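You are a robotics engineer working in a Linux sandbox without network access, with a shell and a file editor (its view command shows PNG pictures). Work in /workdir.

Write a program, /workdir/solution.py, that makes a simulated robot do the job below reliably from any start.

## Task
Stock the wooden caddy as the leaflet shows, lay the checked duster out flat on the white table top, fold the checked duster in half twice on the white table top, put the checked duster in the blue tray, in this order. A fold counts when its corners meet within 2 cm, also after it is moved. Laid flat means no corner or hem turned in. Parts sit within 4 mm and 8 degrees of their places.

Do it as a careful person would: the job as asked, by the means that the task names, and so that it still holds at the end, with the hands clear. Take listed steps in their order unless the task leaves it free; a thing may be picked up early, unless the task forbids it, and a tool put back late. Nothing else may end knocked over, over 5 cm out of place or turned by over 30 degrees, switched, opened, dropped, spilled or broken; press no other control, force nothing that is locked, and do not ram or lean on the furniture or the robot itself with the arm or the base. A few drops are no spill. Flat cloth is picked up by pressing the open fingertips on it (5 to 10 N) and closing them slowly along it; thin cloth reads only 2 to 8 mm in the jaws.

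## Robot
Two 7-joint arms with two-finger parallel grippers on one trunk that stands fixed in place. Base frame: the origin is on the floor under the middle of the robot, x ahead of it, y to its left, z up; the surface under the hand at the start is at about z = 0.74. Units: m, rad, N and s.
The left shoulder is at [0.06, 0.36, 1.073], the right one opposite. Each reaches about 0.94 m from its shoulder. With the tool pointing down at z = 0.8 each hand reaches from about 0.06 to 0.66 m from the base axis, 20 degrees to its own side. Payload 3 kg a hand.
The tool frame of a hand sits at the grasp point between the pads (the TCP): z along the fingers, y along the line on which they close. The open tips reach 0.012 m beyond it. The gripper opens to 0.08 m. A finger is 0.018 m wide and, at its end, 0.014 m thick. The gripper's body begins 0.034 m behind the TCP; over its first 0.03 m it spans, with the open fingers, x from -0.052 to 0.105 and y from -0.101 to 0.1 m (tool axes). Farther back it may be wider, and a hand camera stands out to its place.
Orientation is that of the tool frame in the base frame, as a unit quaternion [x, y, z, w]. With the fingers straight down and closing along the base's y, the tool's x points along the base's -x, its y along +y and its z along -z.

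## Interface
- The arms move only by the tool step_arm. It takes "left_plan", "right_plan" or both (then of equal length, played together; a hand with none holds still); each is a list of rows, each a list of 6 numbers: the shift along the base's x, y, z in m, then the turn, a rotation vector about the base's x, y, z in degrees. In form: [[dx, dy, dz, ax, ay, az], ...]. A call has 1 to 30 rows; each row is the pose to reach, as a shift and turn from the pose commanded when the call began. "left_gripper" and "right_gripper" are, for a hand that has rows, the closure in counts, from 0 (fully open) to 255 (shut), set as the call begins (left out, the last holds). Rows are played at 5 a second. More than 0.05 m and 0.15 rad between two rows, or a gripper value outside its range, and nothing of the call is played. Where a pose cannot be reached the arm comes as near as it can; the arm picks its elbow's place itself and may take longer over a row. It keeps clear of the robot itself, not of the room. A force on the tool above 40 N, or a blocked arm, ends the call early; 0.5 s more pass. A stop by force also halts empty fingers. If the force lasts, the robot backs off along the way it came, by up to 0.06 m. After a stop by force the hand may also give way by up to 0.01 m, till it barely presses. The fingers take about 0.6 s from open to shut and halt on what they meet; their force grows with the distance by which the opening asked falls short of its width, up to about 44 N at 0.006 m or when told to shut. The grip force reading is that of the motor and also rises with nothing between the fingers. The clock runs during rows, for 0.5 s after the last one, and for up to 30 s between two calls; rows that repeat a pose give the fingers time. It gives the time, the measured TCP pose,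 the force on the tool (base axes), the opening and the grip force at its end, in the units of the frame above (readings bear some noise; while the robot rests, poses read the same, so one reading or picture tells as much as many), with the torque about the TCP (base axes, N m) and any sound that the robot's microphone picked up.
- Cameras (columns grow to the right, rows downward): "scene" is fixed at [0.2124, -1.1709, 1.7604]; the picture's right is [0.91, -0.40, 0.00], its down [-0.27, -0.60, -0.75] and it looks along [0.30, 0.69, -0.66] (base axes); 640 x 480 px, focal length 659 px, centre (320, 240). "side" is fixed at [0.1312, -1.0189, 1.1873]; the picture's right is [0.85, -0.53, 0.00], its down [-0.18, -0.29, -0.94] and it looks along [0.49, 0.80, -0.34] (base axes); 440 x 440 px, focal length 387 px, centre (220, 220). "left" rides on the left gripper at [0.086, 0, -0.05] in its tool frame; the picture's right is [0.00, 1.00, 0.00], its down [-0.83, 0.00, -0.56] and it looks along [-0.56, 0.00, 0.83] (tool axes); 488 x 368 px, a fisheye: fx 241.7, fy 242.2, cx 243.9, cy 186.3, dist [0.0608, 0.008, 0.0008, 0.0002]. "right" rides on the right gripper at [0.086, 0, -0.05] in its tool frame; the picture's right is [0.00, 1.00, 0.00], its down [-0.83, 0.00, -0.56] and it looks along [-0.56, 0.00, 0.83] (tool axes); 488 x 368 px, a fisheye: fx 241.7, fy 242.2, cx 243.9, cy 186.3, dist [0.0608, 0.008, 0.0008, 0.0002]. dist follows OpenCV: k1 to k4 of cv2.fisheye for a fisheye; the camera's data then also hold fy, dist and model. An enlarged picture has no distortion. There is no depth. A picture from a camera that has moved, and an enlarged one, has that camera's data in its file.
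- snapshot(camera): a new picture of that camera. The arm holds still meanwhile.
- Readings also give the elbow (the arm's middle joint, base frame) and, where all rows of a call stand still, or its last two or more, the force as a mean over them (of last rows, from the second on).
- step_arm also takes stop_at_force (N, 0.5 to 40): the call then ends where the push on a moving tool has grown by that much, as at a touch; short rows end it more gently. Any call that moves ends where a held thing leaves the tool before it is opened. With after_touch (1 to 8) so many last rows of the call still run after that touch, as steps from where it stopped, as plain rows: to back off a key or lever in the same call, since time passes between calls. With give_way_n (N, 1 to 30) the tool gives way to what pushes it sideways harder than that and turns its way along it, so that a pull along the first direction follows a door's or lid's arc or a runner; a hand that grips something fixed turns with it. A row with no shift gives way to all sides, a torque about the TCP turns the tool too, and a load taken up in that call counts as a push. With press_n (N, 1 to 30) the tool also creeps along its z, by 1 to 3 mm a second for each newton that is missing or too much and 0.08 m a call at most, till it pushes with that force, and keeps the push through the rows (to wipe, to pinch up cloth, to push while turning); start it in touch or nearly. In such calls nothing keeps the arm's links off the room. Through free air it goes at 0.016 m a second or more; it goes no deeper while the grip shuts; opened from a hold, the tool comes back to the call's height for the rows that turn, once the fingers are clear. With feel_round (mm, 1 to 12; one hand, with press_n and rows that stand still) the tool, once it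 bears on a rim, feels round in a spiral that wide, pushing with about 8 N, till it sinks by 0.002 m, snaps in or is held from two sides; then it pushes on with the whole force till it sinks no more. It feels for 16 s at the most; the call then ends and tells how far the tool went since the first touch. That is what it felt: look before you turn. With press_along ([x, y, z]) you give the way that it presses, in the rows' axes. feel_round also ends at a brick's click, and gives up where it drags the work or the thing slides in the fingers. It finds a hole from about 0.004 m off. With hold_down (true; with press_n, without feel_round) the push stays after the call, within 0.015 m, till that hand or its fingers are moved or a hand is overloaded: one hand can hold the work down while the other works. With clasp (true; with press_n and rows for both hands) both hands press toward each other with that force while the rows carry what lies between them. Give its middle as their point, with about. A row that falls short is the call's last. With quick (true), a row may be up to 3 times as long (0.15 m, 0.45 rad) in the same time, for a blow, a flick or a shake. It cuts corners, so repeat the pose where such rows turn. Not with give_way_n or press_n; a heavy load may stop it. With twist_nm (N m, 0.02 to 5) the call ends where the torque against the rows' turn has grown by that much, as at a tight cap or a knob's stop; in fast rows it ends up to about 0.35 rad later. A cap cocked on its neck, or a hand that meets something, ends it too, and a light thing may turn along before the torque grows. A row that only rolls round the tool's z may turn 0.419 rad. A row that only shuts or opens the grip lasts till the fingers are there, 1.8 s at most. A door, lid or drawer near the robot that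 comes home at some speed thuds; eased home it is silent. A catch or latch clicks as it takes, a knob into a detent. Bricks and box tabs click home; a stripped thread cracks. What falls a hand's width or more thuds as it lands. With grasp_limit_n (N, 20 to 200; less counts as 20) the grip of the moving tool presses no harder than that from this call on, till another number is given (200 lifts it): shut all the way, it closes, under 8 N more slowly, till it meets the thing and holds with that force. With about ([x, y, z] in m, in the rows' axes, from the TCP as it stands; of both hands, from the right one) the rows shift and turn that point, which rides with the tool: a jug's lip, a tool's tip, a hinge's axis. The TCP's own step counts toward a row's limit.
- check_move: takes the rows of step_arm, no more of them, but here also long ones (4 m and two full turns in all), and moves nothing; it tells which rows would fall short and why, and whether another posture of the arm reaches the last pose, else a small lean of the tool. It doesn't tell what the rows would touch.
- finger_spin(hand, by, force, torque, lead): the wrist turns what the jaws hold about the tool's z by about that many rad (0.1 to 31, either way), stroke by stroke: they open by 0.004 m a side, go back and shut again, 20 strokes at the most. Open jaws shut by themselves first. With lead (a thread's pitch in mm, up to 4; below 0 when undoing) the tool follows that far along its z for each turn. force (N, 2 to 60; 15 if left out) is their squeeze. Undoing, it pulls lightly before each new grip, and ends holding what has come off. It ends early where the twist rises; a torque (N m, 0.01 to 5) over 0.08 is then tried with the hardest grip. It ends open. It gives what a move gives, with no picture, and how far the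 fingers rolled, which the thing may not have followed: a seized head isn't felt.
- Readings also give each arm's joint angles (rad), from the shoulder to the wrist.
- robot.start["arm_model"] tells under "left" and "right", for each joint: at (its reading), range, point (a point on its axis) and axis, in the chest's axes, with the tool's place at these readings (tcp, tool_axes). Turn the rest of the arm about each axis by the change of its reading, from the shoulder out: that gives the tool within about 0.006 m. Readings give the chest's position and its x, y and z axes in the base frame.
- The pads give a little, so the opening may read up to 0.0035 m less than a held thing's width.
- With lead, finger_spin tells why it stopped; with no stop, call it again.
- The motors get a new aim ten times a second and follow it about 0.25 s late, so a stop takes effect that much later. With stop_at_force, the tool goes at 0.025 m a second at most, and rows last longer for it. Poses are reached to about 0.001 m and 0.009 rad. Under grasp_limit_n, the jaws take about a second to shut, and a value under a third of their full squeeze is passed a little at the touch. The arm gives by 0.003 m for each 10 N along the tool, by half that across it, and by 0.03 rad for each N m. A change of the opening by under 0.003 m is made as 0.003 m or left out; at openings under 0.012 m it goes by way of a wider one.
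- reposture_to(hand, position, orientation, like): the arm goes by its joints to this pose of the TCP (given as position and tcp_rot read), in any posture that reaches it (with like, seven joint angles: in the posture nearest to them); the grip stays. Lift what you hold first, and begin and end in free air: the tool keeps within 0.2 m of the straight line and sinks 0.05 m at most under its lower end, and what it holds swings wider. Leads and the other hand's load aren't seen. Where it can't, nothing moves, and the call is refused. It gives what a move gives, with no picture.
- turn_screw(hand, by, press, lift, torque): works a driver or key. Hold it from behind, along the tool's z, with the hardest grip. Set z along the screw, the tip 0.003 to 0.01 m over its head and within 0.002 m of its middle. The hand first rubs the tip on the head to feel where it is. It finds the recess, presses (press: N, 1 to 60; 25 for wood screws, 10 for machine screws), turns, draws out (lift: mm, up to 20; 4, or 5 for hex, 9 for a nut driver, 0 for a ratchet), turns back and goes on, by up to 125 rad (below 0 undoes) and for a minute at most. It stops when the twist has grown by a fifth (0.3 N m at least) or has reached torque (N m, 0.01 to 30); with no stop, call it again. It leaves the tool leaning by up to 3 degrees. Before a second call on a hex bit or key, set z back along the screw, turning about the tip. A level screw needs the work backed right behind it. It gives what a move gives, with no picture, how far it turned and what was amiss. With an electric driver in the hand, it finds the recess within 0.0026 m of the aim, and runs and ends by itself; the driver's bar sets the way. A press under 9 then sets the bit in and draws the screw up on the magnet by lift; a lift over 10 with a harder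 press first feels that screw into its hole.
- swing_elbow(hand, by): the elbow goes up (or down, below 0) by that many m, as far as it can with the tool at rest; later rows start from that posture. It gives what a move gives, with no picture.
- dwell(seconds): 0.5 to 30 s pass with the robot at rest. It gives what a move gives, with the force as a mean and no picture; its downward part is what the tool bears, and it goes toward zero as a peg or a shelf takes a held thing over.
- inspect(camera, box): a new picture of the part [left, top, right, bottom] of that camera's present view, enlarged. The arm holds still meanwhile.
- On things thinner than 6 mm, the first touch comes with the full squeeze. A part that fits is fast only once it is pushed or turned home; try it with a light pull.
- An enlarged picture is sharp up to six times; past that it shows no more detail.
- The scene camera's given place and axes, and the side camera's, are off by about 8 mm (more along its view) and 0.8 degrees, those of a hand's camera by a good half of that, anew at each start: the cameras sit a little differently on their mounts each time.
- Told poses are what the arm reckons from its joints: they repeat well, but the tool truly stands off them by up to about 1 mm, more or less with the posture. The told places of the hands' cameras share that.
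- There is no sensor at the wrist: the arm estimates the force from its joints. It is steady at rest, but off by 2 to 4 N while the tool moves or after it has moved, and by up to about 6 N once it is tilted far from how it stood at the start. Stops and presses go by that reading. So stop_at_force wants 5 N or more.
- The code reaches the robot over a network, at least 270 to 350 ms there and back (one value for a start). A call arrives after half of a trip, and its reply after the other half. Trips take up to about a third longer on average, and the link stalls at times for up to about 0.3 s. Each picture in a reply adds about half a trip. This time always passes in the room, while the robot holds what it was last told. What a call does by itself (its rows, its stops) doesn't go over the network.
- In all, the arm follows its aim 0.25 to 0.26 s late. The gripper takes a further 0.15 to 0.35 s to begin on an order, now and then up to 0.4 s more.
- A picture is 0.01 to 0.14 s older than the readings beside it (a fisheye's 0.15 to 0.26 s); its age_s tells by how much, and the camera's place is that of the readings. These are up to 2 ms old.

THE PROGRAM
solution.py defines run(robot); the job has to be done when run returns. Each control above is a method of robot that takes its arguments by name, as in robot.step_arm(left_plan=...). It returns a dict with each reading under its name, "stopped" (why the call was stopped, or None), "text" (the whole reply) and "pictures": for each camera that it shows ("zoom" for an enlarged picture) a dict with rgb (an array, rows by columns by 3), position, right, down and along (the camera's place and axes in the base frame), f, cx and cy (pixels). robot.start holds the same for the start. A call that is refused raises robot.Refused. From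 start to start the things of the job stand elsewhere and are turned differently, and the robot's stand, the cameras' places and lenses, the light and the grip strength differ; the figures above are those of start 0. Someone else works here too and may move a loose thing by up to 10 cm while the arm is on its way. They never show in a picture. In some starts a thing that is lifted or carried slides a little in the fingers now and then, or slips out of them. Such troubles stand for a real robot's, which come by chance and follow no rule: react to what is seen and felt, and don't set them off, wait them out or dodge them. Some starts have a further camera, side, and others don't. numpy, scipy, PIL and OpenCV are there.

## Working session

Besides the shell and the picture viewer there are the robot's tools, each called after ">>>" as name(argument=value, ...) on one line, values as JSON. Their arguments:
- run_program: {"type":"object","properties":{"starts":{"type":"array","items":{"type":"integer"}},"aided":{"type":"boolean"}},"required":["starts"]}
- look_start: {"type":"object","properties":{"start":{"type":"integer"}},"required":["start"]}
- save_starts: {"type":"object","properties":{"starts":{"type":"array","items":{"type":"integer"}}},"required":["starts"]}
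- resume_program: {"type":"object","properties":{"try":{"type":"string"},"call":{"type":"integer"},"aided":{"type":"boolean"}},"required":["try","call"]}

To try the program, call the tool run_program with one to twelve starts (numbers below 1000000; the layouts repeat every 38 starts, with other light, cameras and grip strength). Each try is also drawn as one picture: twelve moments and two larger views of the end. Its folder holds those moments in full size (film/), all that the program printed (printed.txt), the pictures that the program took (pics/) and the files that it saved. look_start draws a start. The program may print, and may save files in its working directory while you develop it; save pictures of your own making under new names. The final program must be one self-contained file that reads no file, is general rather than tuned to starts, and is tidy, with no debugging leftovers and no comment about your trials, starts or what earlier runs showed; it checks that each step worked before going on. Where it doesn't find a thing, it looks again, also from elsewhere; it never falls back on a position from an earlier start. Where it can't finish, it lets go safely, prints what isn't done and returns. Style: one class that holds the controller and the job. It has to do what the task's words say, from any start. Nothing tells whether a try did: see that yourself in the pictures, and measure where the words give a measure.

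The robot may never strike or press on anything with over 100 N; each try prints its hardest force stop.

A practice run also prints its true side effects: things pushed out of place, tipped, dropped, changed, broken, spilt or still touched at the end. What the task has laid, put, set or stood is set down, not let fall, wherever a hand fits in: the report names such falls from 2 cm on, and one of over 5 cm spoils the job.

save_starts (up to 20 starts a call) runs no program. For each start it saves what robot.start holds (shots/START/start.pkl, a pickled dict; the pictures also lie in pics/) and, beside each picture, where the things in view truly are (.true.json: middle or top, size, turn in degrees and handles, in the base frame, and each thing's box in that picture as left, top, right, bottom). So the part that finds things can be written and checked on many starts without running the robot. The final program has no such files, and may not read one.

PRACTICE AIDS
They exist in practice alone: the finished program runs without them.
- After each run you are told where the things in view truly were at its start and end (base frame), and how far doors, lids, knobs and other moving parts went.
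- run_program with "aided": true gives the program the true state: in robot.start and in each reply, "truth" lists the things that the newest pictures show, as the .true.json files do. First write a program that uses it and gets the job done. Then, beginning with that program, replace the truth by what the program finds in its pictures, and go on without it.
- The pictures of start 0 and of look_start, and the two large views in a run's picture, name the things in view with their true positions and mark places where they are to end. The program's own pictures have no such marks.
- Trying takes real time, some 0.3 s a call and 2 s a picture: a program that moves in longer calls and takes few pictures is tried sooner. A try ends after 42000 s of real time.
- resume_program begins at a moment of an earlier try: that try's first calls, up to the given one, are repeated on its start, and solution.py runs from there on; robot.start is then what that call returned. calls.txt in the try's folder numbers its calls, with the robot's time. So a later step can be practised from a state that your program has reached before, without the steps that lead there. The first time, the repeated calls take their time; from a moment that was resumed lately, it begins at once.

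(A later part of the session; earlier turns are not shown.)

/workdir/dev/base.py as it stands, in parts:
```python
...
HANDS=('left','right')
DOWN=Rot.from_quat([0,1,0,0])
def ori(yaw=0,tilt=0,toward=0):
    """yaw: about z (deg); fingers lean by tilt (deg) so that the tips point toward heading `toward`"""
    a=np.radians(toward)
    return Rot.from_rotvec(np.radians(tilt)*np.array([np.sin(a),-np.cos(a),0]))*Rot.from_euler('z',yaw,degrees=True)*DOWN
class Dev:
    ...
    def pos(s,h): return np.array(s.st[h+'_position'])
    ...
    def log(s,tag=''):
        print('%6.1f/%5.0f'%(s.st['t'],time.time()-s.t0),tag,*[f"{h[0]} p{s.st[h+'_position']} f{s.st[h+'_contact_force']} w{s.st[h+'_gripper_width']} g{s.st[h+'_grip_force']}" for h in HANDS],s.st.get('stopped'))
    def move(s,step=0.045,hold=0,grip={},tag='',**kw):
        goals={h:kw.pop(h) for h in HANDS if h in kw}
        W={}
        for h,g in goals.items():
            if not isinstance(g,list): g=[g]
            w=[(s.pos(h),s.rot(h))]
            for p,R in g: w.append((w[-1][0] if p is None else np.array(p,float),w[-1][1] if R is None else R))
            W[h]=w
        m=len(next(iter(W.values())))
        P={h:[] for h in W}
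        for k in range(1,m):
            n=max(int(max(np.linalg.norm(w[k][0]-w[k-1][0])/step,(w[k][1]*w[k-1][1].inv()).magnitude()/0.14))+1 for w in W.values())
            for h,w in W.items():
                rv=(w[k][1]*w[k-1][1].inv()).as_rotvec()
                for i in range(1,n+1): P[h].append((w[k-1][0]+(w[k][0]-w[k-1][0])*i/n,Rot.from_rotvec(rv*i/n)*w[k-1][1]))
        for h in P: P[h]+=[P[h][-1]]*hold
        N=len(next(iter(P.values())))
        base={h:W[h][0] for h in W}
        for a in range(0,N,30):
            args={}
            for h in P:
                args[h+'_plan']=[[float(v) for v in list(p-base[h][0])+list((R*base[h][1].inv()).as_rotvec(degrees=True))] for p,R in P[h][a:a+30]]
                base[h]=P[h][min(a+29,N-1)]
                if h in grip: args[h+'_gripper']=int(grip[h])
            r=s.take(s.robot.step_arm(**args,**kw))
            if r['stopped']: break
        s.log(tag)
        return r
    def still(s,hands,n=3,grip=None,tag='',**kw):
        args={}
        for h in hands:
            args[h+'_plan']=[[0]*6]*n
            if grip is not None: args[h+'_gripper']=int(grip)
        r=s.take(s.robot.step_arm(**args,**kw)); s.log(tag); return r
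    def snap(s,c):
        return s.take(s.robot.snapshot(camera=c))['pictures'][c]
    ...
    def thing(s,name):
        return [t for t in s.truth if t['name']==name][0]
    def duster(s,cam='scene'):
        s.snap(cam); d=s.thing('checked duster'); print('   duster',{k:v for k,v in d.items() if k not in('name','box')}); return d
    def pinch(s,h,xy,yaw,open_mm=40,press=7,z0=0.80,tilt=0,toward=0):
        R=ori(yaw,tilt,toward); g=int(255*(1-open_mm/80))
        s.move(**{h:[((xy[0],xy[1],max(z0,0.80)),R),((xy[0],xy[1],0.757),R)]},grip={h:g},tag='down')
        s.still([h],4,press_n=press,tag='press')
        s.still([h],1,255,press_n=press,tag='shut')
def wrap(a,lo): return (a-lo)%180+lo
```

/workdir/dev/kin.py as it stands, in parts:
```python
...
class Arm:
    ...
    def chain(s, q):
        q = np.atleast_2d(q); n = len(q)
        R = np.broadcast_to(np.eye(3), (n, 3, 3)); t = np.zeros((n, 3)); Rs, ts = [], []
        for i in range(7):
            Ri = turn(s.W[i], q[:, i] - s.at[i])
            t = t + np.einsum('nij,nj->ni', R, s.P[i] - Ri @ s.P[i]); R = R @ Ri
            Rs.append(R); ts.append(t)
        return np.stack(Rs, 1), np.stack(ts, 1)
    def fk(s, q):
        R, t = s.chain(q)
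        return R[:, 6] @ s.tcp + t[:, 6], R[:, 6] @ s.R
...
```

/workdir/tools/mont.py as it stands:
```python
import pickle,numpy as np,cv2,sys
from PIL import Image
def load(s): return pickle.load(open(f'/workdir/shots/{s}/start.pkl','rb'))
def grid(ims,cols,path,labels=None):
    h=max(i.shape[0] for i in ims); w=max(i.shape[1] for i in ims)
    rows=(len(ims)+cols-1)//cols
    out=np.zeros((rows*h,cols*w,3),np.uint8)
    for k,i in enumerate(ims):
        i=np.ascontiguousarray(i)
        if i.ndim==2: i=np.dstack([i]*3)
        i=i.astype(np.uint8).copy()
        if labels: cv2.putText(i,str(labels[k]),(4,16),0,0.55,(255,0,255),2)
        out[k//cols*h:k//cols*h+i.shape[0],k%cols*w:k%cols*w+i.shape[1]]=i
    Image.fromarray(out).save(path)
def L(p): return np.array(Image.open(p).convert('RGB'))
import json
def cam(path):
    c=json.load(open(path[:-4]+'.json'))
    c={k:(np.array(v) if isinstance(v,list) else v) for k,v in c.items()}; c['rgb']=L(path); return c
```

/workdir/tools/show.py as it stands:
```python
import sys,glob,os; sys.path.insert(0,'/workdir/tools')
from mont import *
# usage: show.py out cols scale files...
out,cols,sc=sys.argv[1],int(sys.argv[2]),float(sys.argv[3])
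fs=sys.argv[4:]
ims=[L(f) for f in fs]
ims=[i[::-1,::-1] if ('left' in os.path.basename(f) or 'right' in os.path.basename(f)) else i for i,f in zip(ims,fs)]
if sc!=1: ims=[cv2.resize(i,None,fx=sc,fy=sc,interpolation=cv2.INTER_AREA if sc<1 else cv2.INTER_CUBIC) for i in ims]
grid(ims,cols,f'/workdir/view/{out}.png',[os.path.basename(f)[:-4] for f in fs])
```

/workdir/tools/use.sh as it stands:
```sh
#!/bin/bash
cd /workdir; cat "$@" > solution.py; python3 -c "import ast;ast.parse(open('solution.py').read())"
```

>>> run_program(starts=[13])

```text
start 13: the program ran to its end; ended at 50 s after 29 calls; force stops 0; side effects: none; picture: runs/008_start13/film.png
truly, at the start (base frame, m): wooden caddy middle [0.644, 0.473, 0.78], turned -74.0 degrees; white sleeving spool middle [0.292, 0.634, 0.762], turned -161.0 degrees; red sleeving spool middle [0.39, 0.636, 0.762], turned 111.0 degrees; yellow sleeving spool middle [0.422, 0.396, 0.762], turned 154.0 degrees; green sleeving spool middle [0.52, 0.305, 0.762], turned 84.0 degrees; blue terminal pot middle [0.595, 0.221, 0.764], turned 136.0 degrees; red terminal pot middle [0.451, 0.275, 0.764], turned -29.0 degrees; yellow terminal pot middle [0.608, 0.688, 0.764], turned -33.0 degrees; amber tape roll middle [0.329, 0.561, 0.749], turned -108.0 degrees; amber tape roll middle [0.473, 0.497, 0.749], turned -100.0 degrees; amber tape roll middle [0.484, 0.652, 0.749], turned -109.0 degrees; checked duster middle [0.613, 0.029, 0.768], its own corners [[0.49, 0.073, 0.747], [0.59, 0.033, 0.741], [0.707, 0.033, 0.741], [0.603, 0.005, 0.802]], 15% lying open; white table top top [0.726, 0.092, 0.74], turned -77.0 degrees; tray top [0.788, -0.288, 0.744], turned -76.0 degrees
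truly, at the end (base frame, m): wooden caddy middle [0.644, 0.473, 0.78], turned -74.0 degrees; white sleeving spool middle [0.292, 0.634, 0.762], turned -161.0 degrees; red sleeving spool middle [0.39, 0.636, 0.762], turned 111.0 degrees; yellow sleeving spool middle [0.422, 0.396, 0.762], turned 154.0 degrees; green sleeving spool middle [0.52, 0.305, 0.762], turned 84.0 degrees; blue terminal pot middle [0.595, 0.221, 0.764], turned 136.0 degrees; red terminal pot middle [0.451, 0.275, 0.764], turned -29.0 degrees; yellow terminal pot middle [0.608, 0.688, 0.764], turned -33.0 degrees; amber tape roll middle [0.329, 0.561, 0.749], turned -108.0 degrees; amber tape roll middle [0.473, 0.497, 0.749], turned -100.0 degrees; amber tape roll middle [0.484, 0.652, 0.749], turned -109.0 degrees; checked duster middle [0.613, 0.029, 0.768], its own corners [[0.49, 0.073, 0.747], [0.59, 0.033, 0.741], [0.707, 0.033, 0.741], [0.603, 0.005, 0.802]], 15% lying open; white table top top [0.726, 0.092, 0.74], turned -77.0 degrees; tray top [0.788, -0.288, 0.744], turned -76.0 degrees; blue tray middle [0.788, -0.288, 0.757], turned -76.0 degrees; caddy leaflet middle [0.822, 0.569, 0.873], turned -76.0 degrees
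, -0.3, -0.1] w0.08 g0.0 r p[0.6008, -0.4991, 1.0501] f[2.3, 0.2, -2.2] w0.08 g0.0 None
  25.6/   34  l p[0.5495, 0.4997, 0.9] f[1.0, 0.0, 0.8] w0.08 g0.1 r p[0.6009, -0.4991, 1.05] f[1.7, -0.4, -1.9] w0.08 g0.2 None
  28.8/   38  l p[0.5496, 0.3998, 0.9001] f[1.4, 2.5, 0.3] w0.08 g0.0 r p[0.6008, -0.4989, 1.0502] f[1.7, -0.1, -1.3] w0.08 g0.0 None
  31.6/   42  l p[0.5507, 0.5007, 0.8997] f[-0.1, -0.6, -1.0] w0.08 g0.0 r p[0.6008, -0.499, 1.0501] f[1.8, -0.3, -1.4] w0.08 g0.0 None
  33.2/   44  l p[0.3995, 0.4501, 0.8999] f[1.3, 0.8, 0.0] w0.08 g0.1 r p[0.6012, -0.4984, 1.05] f[2.6, 0.3, -0.7] w0.08 g0.1 None
  36.0/   48  l p[0.3998, 0.2993, 1.1001] f[0.1, 1.4, -0.3] w0.08 g0.0 r p[0.6009, -0.499, 1.0501] f[2.0, -1.0, -0.3] w0.08 g0.1 None
  39.1/   52  l p[0.7002, 0.0008, 0.8997] f[0.6, 0.8, -0.2] w0.08 g0.0 r p[0.6009, -0.4992, 1.05] f[1.6, -0.6, -0.6] w0.08 g0.0 None
  41.3/   55  l p[0.7809, -0.1007, 0.9006] f[0.5, -0.3, -0.8] w0.08 g0.1 r p[0.6007, -0.4987, 1.0502] f[1.3, -0.4, -1.4] w0.08 g0.1 None
  43.1/   57  l p[0.8114, -0.1321, 0.9002] f[1.8, 0.6, -0.7] w0.08 g0.2 r p[0.6007, -0.4993, 1.0502] f[1.0, -0.2, -1.0] w0.08 g0.1 None
['left hand out of reach, approached as far as the arm can: row 2 (row 2: the arm is stretched; short by 0.026 m and 0.0 rad)'] ['stopped', 'text', 't', 'left hand out of reach, approached as far as the arm can', "left joints allow a turn about the tool's z of", 'pictures']
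  46.6/   62  l p[0.4996, 0.1005, 1.1996] f[1.1, 1.3, 1.3] w0.08 g0.1 r p[0.6008, -0.4992, 1.0501] f[0.4, 0.0, -1.7] w0.08 g0.1 None
  49.0/   66  l p[0.5004, 0.3001, 0.9502] f[-0.3, 0.7, 1.1] w0.08 g0.1 r p[0.6006, -0.4992, 1.0502] f[1.4, 0.6, -0.7] w0.08 g0.0 None
t: 50.2
left_position: [0.5005, 0.3001, 0.9503]
left_tcp_rot: [0.0, 1.0, 0.0, -0.003]
left_contact_force: [0.5, 0.6, 0.8]
left_wrist_torque: [-0.09, 0.07, -0.04]
left_gripper_width: 0.08
left_grip_force: 0.0
left_joint angles: [0.375, -0.119, -0.243, 2.55, -0.04, 0.714, 0.166]
left_elbow: [0.1071, 0.3631, 1.396]
left hand out of reach, approached as far as the arm can: row 1
right_position: [0.6007, -0.4991, 1.0502]
right_tcp_rot: [0.001, 1.0, 0.0, 0.001]
right_contact_force: [1.4, 0.7, -0.8]
right_wrist_torque: [0.01, -0.03, 0.03]
right_gripper_width: 0.08
right_grip_force: 0.0
right_joint angles: [0.066, 0.054, -0.323, 2.061, 0.019, 1.028, -0.264]
right_elbow: [0.1569, -0.3801, 1.384]
chest position: [-0.0001, -0.0, 1.0732]
chest axes: [[1.0, 0.0, 0.0], [0.0, 1.0, 0.0], [0.0, 0.0, 1.0]]
```

```bash
cd /workdir; grep "^(" runs/008_start13/printed.txt | cut -c1-700 | sed -n '1,5p;7,11p'; ls runs/008_start13; cat >> dev/kin.py <<'E'
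    def jac(s, q):
        R, t = s.chain(q)
        w = np.einsum('nkij,kj->nki', R, s.W); o = np.einsum('nkij,kj->nki', R, s.P) + t
        p = R[:, 6] @ s.tcp + t[:, 6]
        return p, R[:, 6] @ s.R, np.concatenate([np.cross(w, p[:, None] - o), w], 2).transpose(0, 2, 1)
E
python3 - <<'E'
import pickle,numpy as np
from scipy.spatial.transform import Rotation as Rot
exec(open('dev/kin.py').read())
st,data=pickle.load(open('runs/008_start13/moves.pkl','rb'))
np.set_printoptions(precision=2,suppress=True,linewidth=150)
for h,q0,p0,r0,p,r,q1,stop,p1,r1 in data:
    a=Arm(st,h);q=np.array([q0]);R0=Rot.from_quat(r0);rv=(Rot.from_quat(r1)*R0.inv()).as_rotvec()
    for t in list(np.linspace(0,1,40))+[1,1]:
        P,R,J=a.jac(q);e=np.r_[p0+(p1-p0)*t-P[0],(Rot.from_rotvec(rv*t)*R0*Rot.from_matrix(R[0]).inv()).as_rotvec()]
        q=q+J[0].T@np.linalg.solve(J[0]@J[0].T+1e-4*np.eye(6),e)
    Rr,tt=a.chain(q1);Wr=Rr[0,4]@a.P[4]+tt[0,4]
    print(np.array(p),np.array(q1),q[0]-q1,'fkerr %.4f'%np.linalg.norm(a.fk(q1)[0]-p1),'wrist %.4f'%np.linalg.norm(Wr-a.P[0]))
E
```

```text
(0.84, 0.36, 0.78) {'stopped': None, 'text': 'every row is in reach', 'every row is in reach': ''}
(0.85, 0.36, 0.78) {'stopped': None, 'text': 'every row is in reach', 'every row is in reach': ''}
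(0.86, 0.36, 0.78) {'stopped': None, 'text': 'every row is in reach', 'every row is in reach': ''}
(0.87, 0.36, 0.78) {'stopped': None, 'text': 'left hand would fall short: row 1 (row 1: the arm is stretched; short by 0.008 m and 0.0 rad; no clear posture reaches the last pose from here; it does with the tool turned by [0.0, -0.524, 0.0] rad about the base axes)', 'left hand would fall short': 'row 1 (row 1: the arm is stretched; short by 0.008 m and 0.0 rad; no clear posture reaches the last pose from here; it does with the tool turned by [0.0, -0.524, 0.0] rad about the base axes)'}
(0.93, 0.36, 0.78) {'stopped': None, 'text': 'every row is in reach', 'every row is in reach': ''}
(0.95, 0.36, 0.78) {'stopped': None, 'text': 'every row is in reach', 'every row is in reach': ''}
(0.96, 0.36, 0.78) {'stopped': None, 'text': 'every row is in reach', 'every row is in reach': ''}
(0.6, 0.3, 0.95) {'stopped': None, 'text': 'left hand would fall short: row 1 (row 1: joint 2, 7 at its end (1 is at the shoulder); short by 0.002 m and 0.175 rad; another posture of the arm reaches the last pose)', 'left hand would fall short': 'row 1 (row 1: joint 2, 7 at its end (1 is at the shoulder); short by 0.002 m and 0.175 rad; another posture of the arm reaches the last pose)'}
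(0.6, 0.3, 0.95) {'stopped': None, 'text': 'every row is in reach', 'every row is in reach': ''}
(0.6, -0.05, 1.05) {'stopped': None, 'text': 'left hand would fall short: row 1 (row 1: the arm would meet the other arm; short by 0.159 m and 0.0 rad; no clear posture reaches the last pose from here)', 'left hand would fall short': 'row 1 (row 1: the arm would meet the other arm; short by 0.159 m and 0.0 rad; no clear posture reaches the last pose from here)'}
calls.txt
film
film.png
moves.pkl
pics
printed.txt
solution.py
[0.6  0.3  0.95] [-0.03  0.15  0.14  2.22 -0.03  0.78  0.13] [-0. -0.  0.  0. -0.  0.  0.] fkerr 0.0004 wrist 0.4636
[ 0.6  -0.5   1.05] [ 0.07  0.05 -0.33  2.06  0.02  1.03 -0.27] [ 0.03  0.   -0.03  0.    0.   -0.   -0.  ] fkerr 0.0012 wrist 0.5049
[0.7 0.1 0.9] [ 0.23  0.64  0.18  1.61 -0.14  0.91  0.47] [-0.  0.  0. -0. -0.  0.  0.] fkerr 0.0011 wrist 0.6055
[0.7 0.1 0.9] [ 0.01  0.68  0.45  1.61 -0.34  0.93 -0.99] [-0.01  0.    0.01  0.   -0.01 -0.    0.01] fkerr 0.0010 wrist 0.6055
[0.7 0.1 0.9] [-0.18  0.76  0.7   1.6  -0.57  0.99 -2.26] [ 0.01 -0.01 -0.02  0.    0.01 -0.01 -0.01] fkerr 0.0001 wrist 0.6080
[0.55 0.4  0.9 ] [-0.95  0.18  0.86  2.42 -0.24  0.62 -2.87] [-0.02  0.    0.01 -0.   -0.01  0.    0.01] fkerr 0.0010 wrist 0.4068
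[0.55 0.4  0.9 ] [-0.76  0.15  0.66  2.42 -0.15  0.6  -1.55] [-0.03  0.    0.03  0.   -0.01  0.    0.01] fkerr 0.0009 wrist 0.4053
[0.55 0.5  0.9 ] [-0.91  0.2   0.62  2.36 -0.19  0.63 -1.71] [ 0.04 -0.   -0.04  0.    0.02 -0.   -0.01] fkerr 0.0014 wrist 0.4236
[0.55 0.4  0.9 ] [-0.59  0.14  0.5   2.42 -0.11  0.62  0.01] [-0.04  0.    0.04 -0.   -0.01 -0.    0.01] fkerr 0.0005 wrist 0.4068
[0.55 0.5  0.9 ] [-0.38  0.15  0.18  2.4  -1.    0.62  1.85] [-0.03  0.    0.03 -0.   -0.    0.    0.  ] fkerr 0.0005 wrist 0.4109
[0.4  0.45 0.9 ] [-0.4  -0.26  0.24  2.9  -0.98  0.52  1.93] [ 0.05  0.01 -0.05 -0.   -0.02  0.01  0.01] fkerr 0.0008 wrist 0.2581
[0.4 0.3 1.1] [ 0.39 -0.68 -0.18  2.62 -0.13  1.2   0.29] [ 0.02 -0.   -0.02 -0.   -0.01  0.    0.01] fkerr 0.0007 wrist 0.3477
[0.7 0.  0.9] [ 0.56  0.63 -0.05  1.73  0.08  0.45 -0.07] [-0. -0.  0. -0. -0.  0.  0.] fkerr 0.0007 wrist 0.5823
[ 0.78 -0.1   0.9 ] [ 0.62  0.99 -0.07  1.17  0.05  0.45  0.04] [ 0.    0.   -0.   -0.    0.01  0.   -0.01] fkerr 0.0009 wrist 0.6758
[ 0.83 -0.15  0.9 ] [ 0.61  1.35 -0.07  0.5   0.04  0.77  0.07] [ 0.   -0.01 -0.    0.02  0.   -0.01 -0.  ] fkerr 0.0002 wrist 0.7192
[0.5 0.1 1.2] [ 0.61 -0.17 -0.07  1.93 -0.01  1.37  0.02] [ 0.03  0.   -0.03  0.   -0.01 -0.    0.  ] fkerr 0.0010 wrist 0.5371
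[0.5  0.3  0.95] [ 0.38 -0.12 -0.24  2.55 -0.04  0.71  0.17] [ 0.03 -0.   -0.03 -0.   -0.    0.    0.  ] fkerr 0.0003 wrist 0.3677
```

```bash
cd /workdir; cat >> dev/base.py <<'E'
SH={'left':np.array([.06,.36,1.073]),'right':np.array([.06,-.36,1.073])}
def reach(h,p,yaw,tilt=0,toward=0):
    p=np.array(p,float); d=p-SH[h]; az=np.degrees(np.arctan2(d[1],d[0]))
    for t in range(0,80,3):
        R=ori(0,t,az)*DOWN.inv()*ori(yaw,tilt,toward); z=R.apply([0,0,1]); hub=d-0.207*z
        r=hub-z*(hub@z); r/=np.linalg.norm(r)
        if np.linalg.norm(hub-0.088*r)<0.70: break
    return (p,R)
def note(r):
    ex=[l for l in r['text'].split('\n') if 'reach' in l or 'short' in l]
    if ex: print('   !!',ex)
E
python3 - <<'E'
import re
s=open('/workdir/dev/base.py').read()
s=s.replace("            if r['stopped']: break\n","            note(r)\n            if r['stopped']: break\n")
s=s.replace("""        R=ori(yaw,tilt,toward); g=""","""        R=reach(h,(xy[0],xy[1],0.8),yaw,tilt,toward)[1]; g=""")
s=s.replace("""*[f"{h[0]} p{s.st[h+'_position']} f{s.st[h+'_contact_force']} w{s.st[h+'_gripper_width']} g{s.st[h+'_grip_force']}" for h in HANDS]""","""*[f"{h[0]} p{np.round(s.pos(h),3).tolist()} f{s.st[h+'_contact_force']} w{s.st[h+'_gripper_width']}" for h in HANDS]""")
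s=s.replace("""print('   duster',{k:v for k,v in d.items() if k not in('name','box')}); return d""","""print('   duster',d['own_corners'],d['top_z'],d['lies_open']); return np.array(d['own_corners'])""")
open('/workdir/dev/base.py','w').write(s)
E
cat > dev/e5.py <<'E'
def run(robot):
    s=Dev(robot)
    d=s.thing('checked duster')
    c=np.array(d['centre']); C=np.array(d['own_corners'])
    k=0
    u=(C[k]-c)[:2]; u/=np.linalg.norm(u)
    p=C[k,:2]-0.022*u
    yaw=wrap(np.degrees(np.arctan2(u[1],u[0])),-70)
    y=c[1]+0.02; x0=c[0]-0.02
    s.move(right=((p[0],p[1],0.88),ori(yaw)),left=((0.45,0.36,1.05),ori()))
    s.pinch('right',p,yaw)
    s.move(right=[((p[0],p[1],0.9),None),reach('right',(x0,y+0.08,1.25),0)],hold=2)
    C=s.duster(); H=s.pos('right')[2]-C[:,2].min()
    s.move(right=[reach('right',(x0,y+0.08,0.74+H),0),reach('right',(x0,y-0.05,0.74+H-0.12),0),reach('right',(x0,y-0.25,0.74+0.2),0)],step=0.035)
    C=s.duster(); D=C[(k+2)%4]; u=(D-s.pos('right'))[:2]; u/=np.linalg.norm(u); p=D[:2]-0.022*u
    yaw=wrap(np.degrees(np.arctan2(u[1],u[0])),-150)
    s.move(left=reach('left',(p[0],p[1],0.92),yaw)); s.snap('left')
    s.pinch('left',p,yaw)
    def pair(x,z,half,yl=-90,yr=90): return reach('left',(x,y+half,z),yl),reach('right',(x,y-half,z),yr)
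    def both(*ps,**kw): s.move(left=[p[0] for p in ps],right=[p[1] for p in ps],**kw)
    s.move(left=((p[0],p[1],0.9),None))
    both(pair(x0+0.08,1.05,0.19),pair(x0+0.08,1.05,0.205),hold=2)
    C=s.duster(); s.snap('side'); s.snap('left')
    both(pair(x0+0.08,0.97,0.205),pair(x0-0.02,0.87,0.205),pair(x0-0.12,0.80,0.205),step=0.03)
    C=s.duster(); s.snap('side'); s.snap('left')
    both(pair(x0-0.12,0.765,0.20)); s.still(['left'],1,100)
    s.move(left=[((x0-0.12,y+0.22,0.85),None),reach('left',(x0+0.02,y+0.12,1.0),-60)])
    C=s.duster(); s.snap('left')
    print('end')
E
tools/use.sh dev/base.py dev/e5.py
```

```text
(no output)
```

>>> run_program(starts=[34,13,2,21], aided=true)

```text
start 34: the program ran to its end; ended at 42 s after 27 calls; force stops 0; side effects: sk cloth is still touched; picture: runs/009_start34/film.png
truly, at the start (base frame, m): wooden caddy middle [0.583, 0.498, 0.78], turned -84.0 degrees; white sleeving spool middle [0.422, 0.678, 0.762], turned 2.0 degrees; red sleeving spool middle [0.338, 0.407, 0.762], turned 130.0 degrees; yellow sleeving spool middle [0.523, 0.293, 0.762], turned 134.0 degrees; green sleeving spool middle [0.435, 0.422, 0.762], turned 30.0 degrees; blue terminal pot middle [0.426, 0.219, 0.764], turned 130.0 degrees; red terminal pot middle [0.356, 0.329, 0.764], turned -94.0 degrees; yellow terminal pot middle [0.347, 0.612, 0.764], turned -7.0 degrees; amber tape roll middle [0.303, 0.492, 0.749], turned 161.0 degrees; amber tape roll middle [0.389, 0.544, 0.749], turned -90.0 degrees; amber tape roll middle [0.62, 0.704, 0.749], turned -160.0 degrees; checked duster middle [0.631, 0.011, 0.766], its own corners [[0.51, 0.058, 0.741], [0.594, 0.01, 0.741], [0.739, -0.057, 0.741], [0.566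, -0.049, 0.743]], 21% lying open; white table top top [0.691, 0.121, 0.74], turned -77.0 degrees; tray top [0.722, -0.334, 0.744], turned -72.0 degrees
truly, at the end (base frame, m): wooden caddy middle [0.583, 0.498, 0.78], turned -84.0 degrees; white sleeving spool middle [0.422, 0.678, 0.762], turned 2.0 degrees; red sleeving spool middle [0.338, 0.407, 0.762], turned 130.0 degrees; yellow sleeving spool middle [0.523, 0.293, 0.762], turned 134.0 degrees; green sleeving spool middle [0.435, 0.422, 0.762], turned 30.0 degrees; blue terminal pot middle [0.424, 0.219, 0.764], turned 130.0 degrees; red terminal pot middle [0.356, 0.329, 0.764], turned -94.0 degrees; yellow terminal pot middle [0.347, 0.612, 0.764], turned -7.0 degrees; amber tape roll middle [0.303, 0.492, 0.749], turned 161.0 degrees; amber tape roll middle [0.389, 0.544, 0.749], turned -90.0 degrees; checked duster middle [0.519, 0.062, 0.746], its own corners [[0.491, -0.193, 0.757], [0.544, 0.092, 0.745], [0.497, 0.291, 0.777], [0.666, 0.135, 0.742]], 40% lying open; white table top top [0.691, 0.121, 0.74], turned -77.0 degrees; tray top [0.722, -0.334, 0.744], turned -72.0 degrees; blue tray middle [0.722, -0.334, 0.757], turned -72.0 degrees
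   1.7/    1  l p[0.45, 0.36, 1.05] f[0.4, 2.6, -0.2] w0.08 r p[0.53, 0.05, 0.88] f[1.5, -0.6, -0.6] w0.08 None
   3.1/    3 down l p[0.45, 0.36, 1.05] f[-0.8, 1.7, 0.8] w0.08 r p[0.53, 0.051, 0.758] f[0.7, -0.5, -0.4] w0.0402 None
   4.8/    9 press l p[0.45, 0.36, 1.05] f[-0.5, 1.9, 0.6] w0.08 r p[0.531, 0.051, 0.754] f[0.3, -3.4, 7.3] w0.0402 None
   6.2/   13 shut l p[0.45, 0.36, 1.05] f[-0.7, 1.7, 0.7] w0.08 r p[0.53, 0.051, 0.754] f[0.4, -2.9, 6.0] w0.0023 None
  10.0/   28  l p[0.45, 0.36, 1.05] f[0.0, 0.4, 0.3] w0.08 r p[0.61, 0.11, 1.246] f[1.4, -0.9, -2.2] w0.0023 None
   duster [[0.587, 0.112, 1.238], [0.643, 0.152, 0.968], [0.611, 0.068, 0.787], [0.622, 0.168, 0.914]] 1.255 0.08
  14.4/   48  l p[0.45, 0.36, 1.05] f[0.6, 1.1, 1.0] w0.08 r p[0.611, -0.218, 0.94] f[0.3, -1.7, -1.1] w0.0023 None
   duster [[0.587, -0.218, 0.934], [0.653, -0.048, 0.746], [0.578, 0.078, 0.741], [0.645, 0.019, 0.745]] 0.946 0.24
  18.2/   65  l p[0.581, 0.056, 0.92] f[0.1, 3.0, -0.5] w0.08 r p[0.612, -0.219, 0.94] f[2.8, -0.5, -2.9] w0.0023 None
  20.4/   74 down l p[0.581, 0.056, 0.758] f[-0.3, 1.1, 0.3] w0.0402 r p[0.611, -0.218, 0.94] f[0.7, 0.0, -1.0] w0.0023 None
  22.0/   79 press l p[0.581, 0.055, 0.754] f[0.4, 2.8, 7.7] w0.0398 r p[0.611, -0.218, 0.94] f[0.7, 0.2, -1.5] w0.0023 None
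  23.7/   87 shut l p[0.582, 0.055, 0.754] f[0.4, 0.1, 6.4] w0.0023 r p[0.611, -0.218, 0.94] f[0.7, 0.1, -1.5] w0.0023 None
  25.4/   94  l p[0.579, 0.057, 0.896] f[0.7, 1.0, 0.9] w0.0023 r p[0.611, -0.218, 0.939] f[1.2, 0.4, -1.3] w0.0023 None
  29.3/  112  l p[0.691, 0.236, 1.05] f[0.2, -0.1, 1.7] w0.0023 r p[0.691, -0.174, 1.051] f[1.2, -1.4, -1.0] w0.0023 None
   duster [[0.691, -0.197, 1.043], [0.744, 0.096, 1.0], [0.677, 0.291, 1.008], [0.75, 0.132, 0.869]] 1.06 0.19
  34.3/  140  l p[0.491, 0.236, 0.8] f[0.0, -0.3, 1.5] w0.0023 r p[0.49, -0.174, 0.8] f[-0.1, -0.4, -0.5] w0.0023 None
   duster [[0.49, -0.197, 0.792], [0.544, 0.091, 0.746], [0.532, 0.29, 0.79], [0.664, 0.139, 0.742]] 0.809 0.36
  37.2/  156  l p[0.491, 0.232, 0.764] f[0.1, 1.7, 1.1] w0.0023 r p[0.492, -0.17, 0.764] f[2.6, -0.7, -0.7] w0.0023 None
  38.6/  164  l p[0.491, 0.232, 0.765] f[0.1, 1.4, 1.0] w0.0488 r p[0.491, -0.169, 0.764] f[2.5, -0.9, -0.4] w0.0023 None
  41.1/  177  l p[0.631, 0.15, 1.0] f[-0.2, 0.9, 0.3] w0.0488 r p[0.491, -0.17, 0.764] f[1.3, -1.0, -0.3] w0.0023 None
   duster [[0.491, -0.193, 0.757], [0.544, 0.092, 0.745], [0.497, 0.291, 0.777], [0.666, 0.135, 0.742]] 0.777 0.4
end

start 13: the program ran to its end; ended at 49 s after 27 calls; force stops 1, the hardest at 49 N; side effects: sk cloth is still touched; picture: runs/009_start13/film.png
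truly, at the start (base frame, m): wooden caddy middle [0.644, 0.473, 0.78], turned -74.0 degrees; white sleeving spool middle [0.292, 0.634, 0.762], turned -161.0 degrees; red sleeving spool middle [0.39, 0.636, 0.762], turned 111.0 degrees; yellow sleeving spool middle [0.422, 0.396, 0.762], turned 154.0 degrees; green sleeving spool middle [0.52, 0.305, 0.762], turned 84.0 degrees; blue terminal pot middle [0.595, 0.221, 0.764], turned 136.0 degrees; red terminal pot middle [0.451, 0.275, 0.764], turned -29.0 degrees; yellow terminal pot middle [0.608, 0.688, 0.764], turned -33.0 degrees; amber tape roll middle [0.329, 0.561, 0.749], turned -108.0 degrees; amber tape roll middle [0.473, 0.497, 0.749], turned -100.0 degrees; amber tape roll middle [0.484, 0.652, 0.749], turned -109.0 degrees; checked duster middle [0.613, 0.029, 0.768], its own corners [[0.49, 0.073, 0.747], [0.59, 0.033, 0.741], [0.707, 0.033, 0.741], [0.603, 0.005, 0.802]], 15% lying open; white table top top [0.726, 0.092, 0.74], turned -77.0 degrees; tray top [0.788, -0.288, 0.744], turned -76.0 degrees
truly, at the end (base frame, m): wooden caddy middle [0.644, 0.473, 0.78], turned -74.0 degrees; red sleeving spool middle [0.39, 0.636, 0.762], turned 111.0 degrees; yellow sleeving spool middle [0.422, 0.396, 0.762], turned 154.0 degrees; green sleeving spool middle [0.52, 0.305, 0.762], turned 84.0 degrees; blue terminal pot middle [0.595, 0.221, 0.764], turned 136.0 degrees; red terminal pot middle [0.448, 0.277, 0.764], turned -37.0 degrees; yellow terminal pot middle [0.608, 0.688, 0.764], turned -33.0 degrees; amber tape roll middle [0.329, 0.561, 0.749], turned -108.0 degrees; amber tape roll middle [0.473, 0.497, 0.749], turned -100.0 degrees; amber tape roll middle [0.484, 0.652, 0.749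], turned -109.0 degrees; checked duster middle [0.518, 0.022, 0.753], its own corners [[0.474, -0.169, 0.775], [0.575, -0.087, 0.742], [0.482, 0.274, 0.759], [0.708, 0.118, 0.743]], 49% lying open; white table top top [0.726, 0.092, 0.74], turned -77.0 degrees; tray top [0.788, -0.288, 0.744], turned -76.0 degrees; blue tray middle [0.788, -0.288, 0.757], turned -76.0 degrees
45, 0.36, 1.05] f[0.8, 0.0, -0.3] w0.08 r p[0.51, 0.066, 0.758] f[1.0, 0.0, 0.2] w0.0399 None
   5.1/   10 press l p[0.45, 0.36, 1.05] f[1.0, 0.4, -0.6] w0.08 r p[0.511, 0.066, 0.754] f[-0.6, -1.3, 6.8] w0.0401 None
   7.0/   17 shut l p[0.45, 0.36, 1.05] f[1.0, 0.4, -0.7] w0.08 r p[0.511, 0.067, 0.754] f[-0.3, -1.1, 7.5] w0.0027 None
  10.8/   32  l p[0.45, 0.36, 1.05] f[-0.1, 0.6, 0.8] w0.08 r p[0.592, 0.128, 1.246] f[0.6, -0.5, -2.1] w0.0027 None
   duster [[0.577, 0.13, 1.229], [0.62, 0.07, 1.12], [0.636, 0.138, 0.856], [0.647, 0.16, 0.923]] 1.266 0.08
  16.3/   54  l p[0.45, 0.36, 1.05] f[1.9, 1.8, 0.3] w0.08 r p[0.594, -0.2, 0.94] f[0.9, 0.1, -2.0] w0.0027 None
   duster [[0.577, -0.201, 0.925], [0.614, -0.226, 0.798], [0.635, 0.083, 0.741], [0.666, 0.016, 0.742]] 0.957 0.24
  20.2/   70  l p[0.632, 0.06, 0.92] f[0.1, -0.2, 1.5] w0.08 r p[0.594, -0.2, 0.94] f[0.8, 0.1, -1.4] w0.0027 None
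  22.4/   80 down l p[0.632, 0.062, 0.756] f[-0.4, 0.3, 1.8] w0.0399 r p[0.593, -0.2, 0.94] f[0.8, -0.1, -1.6] w0.0027 None
  24.0/   87 press l p[0.633, 0.061, 0.754] f[-1.4, 1.1, 7.6] w0.0401 r p[0.593, -0.2, 0.94] f[1.1, 0.1, -1.7] w0.0027 None
  29.9/  113 shut l p[0.633, 0.061, 0.754] f[0.1, 0.2, 6.3] w0.0029 r p[0.594, -0.2, 0.94] f[1.1, 0.1, -1.6] w0.0027 None
  31.5/  121  l p[0.63, 0.062, 0.896] f[0.1, 1.0, -0.6] w0.0027 r p[0.594, -0.2, 0.94] f[1.5, -0.1, -1.3] w0.0027 None
  35.3/  139  l p[0.674, 0.254, 1.051] f[0.9, -0.6, 0.0] w0.0027 r p[0.673, -0.156, 1.05] f[0.9, 0.6, -0.7] w0.0027 None
   duster [[0.673, -0.171, 1.035], [0.67, -0.093, 0.905], [0.674, 0.275, 1.049], [0.749, 0.106, 0.814]] 1.065 0.19
  41.0/  163  l p[0.473, 0.254, 0.8] f[1.0, 0.6, 0.0] w0.0027 r p[0.474, -0.157, 0.8] f[0.2, -0.4, -1.2] w0.0027 None
   duster [[0.474, -0.172, 0.785], [0.575, -0.087, 0.744], [0.473, 0.275, 0.799], [0.708, 0.118, 0.743]] 0.817 0.47
  43.7/  176  l p[0.478, 0.251, 0.798] f[0.1, 1.6, -0.4] w0.0027 r p[0.473, -0.154, 0.789] f[2.5, -0.4, -1.0] w0.0027 stopped in row 1 (left hand): the force on the tool passed its limit at 49 N (the readings are from after the stop); the commanded pose is now the measured one
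  45.4/  183  l p[0.478, 0.25, 0.799] f[1.6, 1.5, 0.6] w0.0489 r p[0.474, -0.154, 0.79] f[2.5, 0.1, -0.5] w0.0027 None
  47.8/  192  l p[0.613, 0.169, 1.0] f[0.8, 1.7, 0.5] w0.0489 r p[0.474, -0.154, 0.79] f[2.4, 1.1, 0.0] w0.0027 None
   duster [[0.474, -0.169, 0.775], [0.575, -0.087, 0.742], [0.482, 0.274, 0.759], [0.708, 0.118, 0.743]] 0.807 0.49
end

start 2: the program ran to its end; ended at 44 s after 27 calls; force stops 0; side effects: sk cloth is still touched; picture: runs/009_start2/film.png
truly, at the start (base frame, m): wooden caddy middle [0.654, 0.505, 0.78], turned -78.0 degrees; white sleeving spool middle [0.438, 0.516, 0.762], turned -82.0 degrees; red sleeving spool middle [0.506, 0.689, 0.762], turned -5.0 degrees; yellow sleeving spool middle [0.484, 0.337, 0.762], turned 147.0 degrees; green sleeving spool middle [0.64, 0.674, 0.762], turned -92.0 degrees; blue terminal pot middle [0.64, 0.25, 0.764], turned -131.0 degrees; red terminal pot middle [0.447, 0.443, 0.764], turned -82.0 degrees; yellow terminal pot middle [0.745, 0.616, 0.764], turned -55.0 degrees; amber tape roll middle [0.373, 0.582, 0.749], turned -9.0 degrees; amber tape roll middle [0.5, 0.611, 0.749], turned 97.0 degrees; amber tape roll middle [0.526, 0.471, 0.749], turned 26.0 degrees; checked duster middle [0.682, 0.139, 0.765], its own corners [[0.568, 0.217, 0.741], [0.648, 0.15, 0.741], [0.817, 0.047, 0.743], [0.631, 0.051, 0.741]], 21% lying open; white table top top [0.785, 0.116, 0.74], turned -78.0 degrees; tray top [0.754, -0.284, 0.744], turned -69.0 degrees
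truly, at the end (base frame, m): wooden caddy middle [0.654, 0.505, 0.78], turned -78.0 degrees; red sleeving spool middle [0.506, 0.689, 0.762], turned -5.0 degrees; yellow sleeving spool middle [0.476, 0.336, 0.762], turned 152.0 degrees; green sleeving spool middle [0.64, 0.674, 0.762], turned -92.0 degrees; blue terminal pot middle [0.641, 0.25, 0.764], turned -131.0 degrees; red terminal pot middle [0.447, 0.443, 0.764], turned -82.0 degrees; yellow terminal pot middle [0.745, 0.616, 0.764], turned -55.0 degrees; amber tape roll middle [0.5, 0.611, 0.749], turned 97.0 degrees; amber tape roll middle [0.526, 0.471, 0.749], turned 26.0 degrees; checked duster middle [0.558, 0.191, 0.751], its own corners [[0.53, -0.064, 0.746], [0.551, 0.239, 0.742], [0.544, 0.402, 0.741], [0.629, 0.278, 0.741]], 24% lying open; white table top top [0.785, 0.116, 0.74], turned -78.0 degrees; tray top [0.754, -0.284, 0.744], turned -69.0 degrees; blue tray middle [0.754, -0.284, 0.757], turned -69.0 degrees; caddy leaflet middle [0.925, 0.516, 0.873], turned -77.0 degrees
36, 1.05] f[0.6, 0.1, 1.4] w0.0799 r p[0.586, 0.205, 0.881] f[0.8, -1.0, 0.2] w0.0799 None
   3.8/    6 down l p[0.45, 0.36, 1.05] f[0.9, 0.4, 0.9] w0.0799 r p[0.586, 0.204, 0.755] f[0.7, 0.2, 0.3] w0.0401 None
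   5.5/   12 press l p[0.45, 0.36, 1.05] f[0.7, 0.3, 1.0] w0.0799 r p[0.587, 0.205, 0.755] f[-0.7, 0.5, 8.0] w0.0401 None
   7.1/   18 shut l p[0.45, 0.36, 1.05] f[0.7, 0.4, 1.0] w0.0799 r p[0.587, 0.204, 0.755] f[-0.9, 0.3, 6.7] w0.0024 None
  10.8/   33  l p[0.45, 0.36, 1.05] f[1.5, 0.7, 0.7] w0.0799 r p[0.662, 0.239, 1.246] f[-0.7, 3.6, 0.4] w0.0022 None
   duster [[0.645, 0.258, 1.222], [0.631, 0.208, 0.988], [0.708, 0.202, 0.806], [0.754, 0.263, 0.941]] 1.265 0.12
  15.3/   50  l p[0.45, 0.359, 1.05] f[-0.2, -1.1, -0.1] w0.0799 r p[0.662, -0.091, 0.939] f[1.0, -0.1, -0.7] w0.0022 None
   duster [[0.634, -0.085, 0.919], [0.713, 0.065, 0.744], [0.704, 0.181, 0.741], [0.636, 0.118, 0.741]] 0.95 0.28
  19.4/   64  l p[0.7, 0.159, 0.92] f[-0.1, -1.0, -0.4] w0.0799 r p[0.662, -0.092, 0.94] f[0.7, 1.3, -1.1] w0.0022 None
  21.8/   72 down l p[0.701, 0.16, 0.756] f[-1.0, -1.4, -1.5] w0.0401 r p[0.662, -0.091, 0.94] f[-0.2, -0.8, -1.4] w0.0022 None
  23.5/   79 press l p[0.702, 0.16, 0.754] f[-1.3, -1.7, 6.6] w0.0401 r p[0.661, -0.091, 0.94] f[-0.2, -0.8, -1.2] w0.0022 None
  24.9/   85 shut l p[0.702, 0.159, 0.754] f[-0.9, -2.3, 7.5] w0.0024 r p[0.661, -0.091, 0.94] f[-0.3, -0.7, -1.3] w0.0022 None
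  26.6/   91  l p[0.699, 0.161, 0.895] f[-0.2, 0.1, -0.2] w0.0024 r p[0.662, -0.091, 0.94] f[1.0, -0.4, -1.6] w0.0022 None
  30.5/  107  l p[0.742, 0.364, 1.051] f[0.8, -0.7, -0.3] w0.0024 r p[0.742, -0.046, 1.05] f[1.6, 1.2, -0.4] w0.0022 None
   duster [[0.729, -0.068, 1.034], [0.72, 0.243, 0.996], [0.726, 0.413, 1.041], [0.724, 0.292, 0.925]] 1.061 0.24
  35.5/  130  l p[0.542, 0.364, 0.8] f[-0.8, 1.0, -1.4] w0.0024 r p[0.542, -0.046, 0.801] f[1.7, 0.6, -0.9] w0.0022 None
   duster [[0.527, -0.067, 0.786], [0.55, 0.239, 0.742], [0.523, 0.411, 0.788], [0.628, 0.28, 0.741]] 0.812 0.21
  38.4/  142  l p[0.542, 0.36, 0.765] f[-0.5, 0.0, -0.9] w0.0024 r p[0.542, -0.04, 0.765] f[0.4, 0.1, -0.8] w0.0022 None
  40.4/  149  l p[0.542, 0.359, 0.765] f[-0.5, -0.1, -0.9] w0.049 r p[0.542, -0.041, 0.765] f[0.4, 0.3, -0.6] w0.0022 None
  42.8/  158  l p[0.682, 0.279, 1.0] f[0.8, -0.1, -0.2] w0.049 r p[0.542, -0.04, 0.764] f[1.4, 0.8, -0.1] w0.0022 None
   duster [[0.53, -0.064, 0.746], [0.551, 0.239, 0.742], [0.544, 0.402, 0.741], [0.629, 0.278, 0.741]] 0.776 0.24
end

start 21: the program ran to its end; ended at 46 s after 27 calls; force stops 0; side effects: sk cloth is still touched; picture: runs/009_start21/film.png
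truly, at the start (base frame, m): wooden caddy middle [0.695, 0.33, 0.78], turned 84.0 degrees; white sleeving spool middle [0.477, 0.39, 0.762], turned -118.0 degrees; red sleeving spool middle [0.714, 0.501, 0.762], turned -87.0 degrees; yellow sleeving spool middle [0.486, 0.148, 0.762], turned 51.0 degrees; green sleeving spool middle [0.605, 0.6, 0.762], turned -114.0 degrees; blue terminal pot middle [0.511, 0.268, 0.764], turned -28.0 degrees; red terminal pot middle [0.576, 0.328, 0.764], turned -178.0 degrees; yellow terminal pot middle [0.684, 0.598, 0.764], turned 148.0 degrees; amber tape roll middle [0.505, 0.606, 0.749], turned 68.0 degrees; amber tape roll middle [0.576, 0.474, 0.749], turned -96.0 degrees; amber tape roll middle [0.489, 0.483, 0.749], turned -113.0 degrees; checked duster middle [0.625, -0.117, 0.766], its own corners [[0.573, -0.009, 0.746], [0.63, -0.099, 0.741], [0.699, -0.173, 0.741], [0.544, -0.129, 0.741]], 18% lying open; white table top top [0.744, -0.028, 0.74], turned -93.0 degrees; tray top [0.694, -0.379, 0.744], turned -115.0 degrees
truly, at the end (base frame, m): wooden caddy middle [0.695, 0.33, 0.78], turned 84.0 degrees; white sleeving spool middle [0.477, 0.39, 0.762], turned -118.0 degrees; red sleeving spool middle [0.714, 0.501, 0.762], turned -87.0 degrees; yellow sleeving spool middle [0.486, 0.148, 0.762], turned 51.0 degrees; green sleeving spool middle [0.605, 0.6, 0.762], turned -114.0 degrees; blue terminal pot middle [0.511, 0.268, 0.764], turned -28.0 degrees; red terminal pot middle [0.576, 0.328, 0.764], turned -178.0 degrees; yellow terminal pot middle [0.684, 0.598, 0.764], turned 148.0 degrees; amber tape roll middle [0.505, 0.606, 0.749], turned 68.0 degrees; amber tape roll middle [0.576, 0.474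, 0.749], turned -96.0 degrees; checked duster middle [0.539, -0.094, 0.75], its own corners [[0.494, -0.326, 0.742], [0.579, -0.049, 0.758], [0.476, 0.124, 0.761], [0.676, -0.061, 0.743]], 36% lying open; white table top top [0.744, -0.028, 0.74], turned -93.0 degrees; tray top [0.694, -0.379, 0.744], turned -115.0 degrees; blue tray middle [0.694, -0.379, 0.757], turned -115.0 degrees
1, -0.4, -3.7] w0.0801 r p[0.583, -0.029, 0.88] f[0.6, 0.2, -0.1] w0.0801 None
   3.9/    5 down l p[0.45, 0.36, 1.05] f[-0.9, 1.3, -4.0] w0.0801 r p[0.582, -0.029, 0.758] f[0.2, -0.3, 0.6] w0.0399 None
   5.5/   11 press l p[0.45, 0.36, 1.05] f[-0.8, 1.3, -4.1] w0.0801 r p[0.583, -0.029, 0.754] f[0.7, 0.3, 6.4] w0.0399 None
   6.9/   17 shut l p[0.45, 0.36, 1.05] f[-0.7, 1.3, -4.1] w0.0801 r p[0.583, -0.029, 0.754] f[-0.3, -0.1, 6.5] w0.0021 None
  10.5/   32  l p[0.45, 0.36, 1.05] f[-0.7, 1.3, -3.0] w0.0801 r p[0.604, -0.018, 1.247] f[-0.7, 1.1, 0.1] w0.0018 None
   duster [[0.575, -0.016, 1.221], [0.627, -0.072, 0.973], [0.669, 0.007, 0.793], [0.582, 0.014, 0.922]] 1.263 0.09
  14.8/   48  l p[0.45, 0.36, 1.05] f[-0.2, 2.0, -2.2] w0.0801 r p[0.605, -0.347, 0.94] f[0.0, 1.5, 0.2] w0.0018 None
   duster [[0.577, -0.344, 0.914], [0.654, -0.201, 0.754], [0.666, -0.026, 0.744], [0.576, -0.17, 0.741]] 0.956 0.24
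  18.8/   62  l p[0.662, -0.048, 0.92] f[-0.3, 0.6, -2.8] w0.0801 r p[0.605, -0.346, 0.94] f[0.1, 0.1, -0.6] w0.0018 None
  21.0/   71 down l p[0.662, -0.047, 0.758] f[0.3, -0.1, -2.9] w0.0399 r p[0.605, -0.347, 0.94] f[0.2, 0.5, -0.1] w0.0018 None
  22.6/   77 press l p[0.663, -0.048, 0.754] f[0.7, 3.4, 6.5] w0.0399 r p[0.605, -0.347, 0.94] f[0.2, 0.5, 0.0] w0.0018 None
  28.4/   97 shut l p[0.663, -0.048, 0.754] f[-1.1, 3.4, 7.0] w0.0028 r p[0.605, -0.346, 0.94] f[0.1, 0.3, 0.0] w0.0018 None
  30.0/  104  l p[0.66, -0.046, 0.894] f[0.6, -0.1, -3.5] w0.0028 r p[0.605, -0.347, 0.94] f[-0.2, 0.4, 0.6] w0.0018 None
  33.8/  121  l p[0.685, 0.108, 1.05] f[0.1, -0.9, -1.7] w0.0028 r p[0.685, -0.301, 1.05] f[-1.3, 1.6, 0.0] w0.0018 None
   duster [[0.684, -0.33, 1.023], [0.682, -0.046, 0.92], [0.685, 0.127, 1.044], [0.674, -0.059, 0.814]] 1.065 0.22
  38.5/  142  l p[0.484, 0.108, 0.8] f[-0.9, -1.1, -2.1] w0.0028 r p[0.484, -0.302, 0.8] f[0.4, 0.6, 1.1] w0.0018 None
   duster [[0.488, -0.331, 0.775], [0.578, -0.049, 0.758], [0.485, 0.128, 0.794], [0.676, -0.061, 0.743]] 0.817 0.35
  41.0/  152  l p[0.486, 0.103, 0.765] f[0.6, 2.9, -1.8] w0.0028 r p[0.486, -0.298, 0.765] f[0.1, 0.1, 1.0] w0.0018 None
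  42.8/  158  l p[0.485, 0.103, 0.765] f[0.1, 2.5, -1.8] w0.0486 r p[0.486, -0.298, 0.765] f[-0.6, 0.5, 0.6] w0.0018 None
  45.3/  166  l p[0.626, 0.023, 1.0] f[-0.9, 1.3, -2.8] w0.0486 r p[0.486, -0.298, 0.765] f[0.4, 0.5, 0.6] w0.0018 None
   duster [[0.494, -0.326, 0.742], [0.579, -0.049, 0.758], [0.476, 0.124, 0.761], [0.676, -0.061, 0.743]] 0.783 0.36
end
```

```bash
cd /workdir; f=""; for s in 34 13 2 21; do d=runs/009_start$s/pics; f="$f $(ls $d/*_left.png | sed -n '2p;5p') $(ls $d/*_side.png | sed -n '2p') $(ls $d/*_scene.png | tail -1)"; done; python3 tools/show.py a 4 0.8 $f
```

```text
(no output)
```

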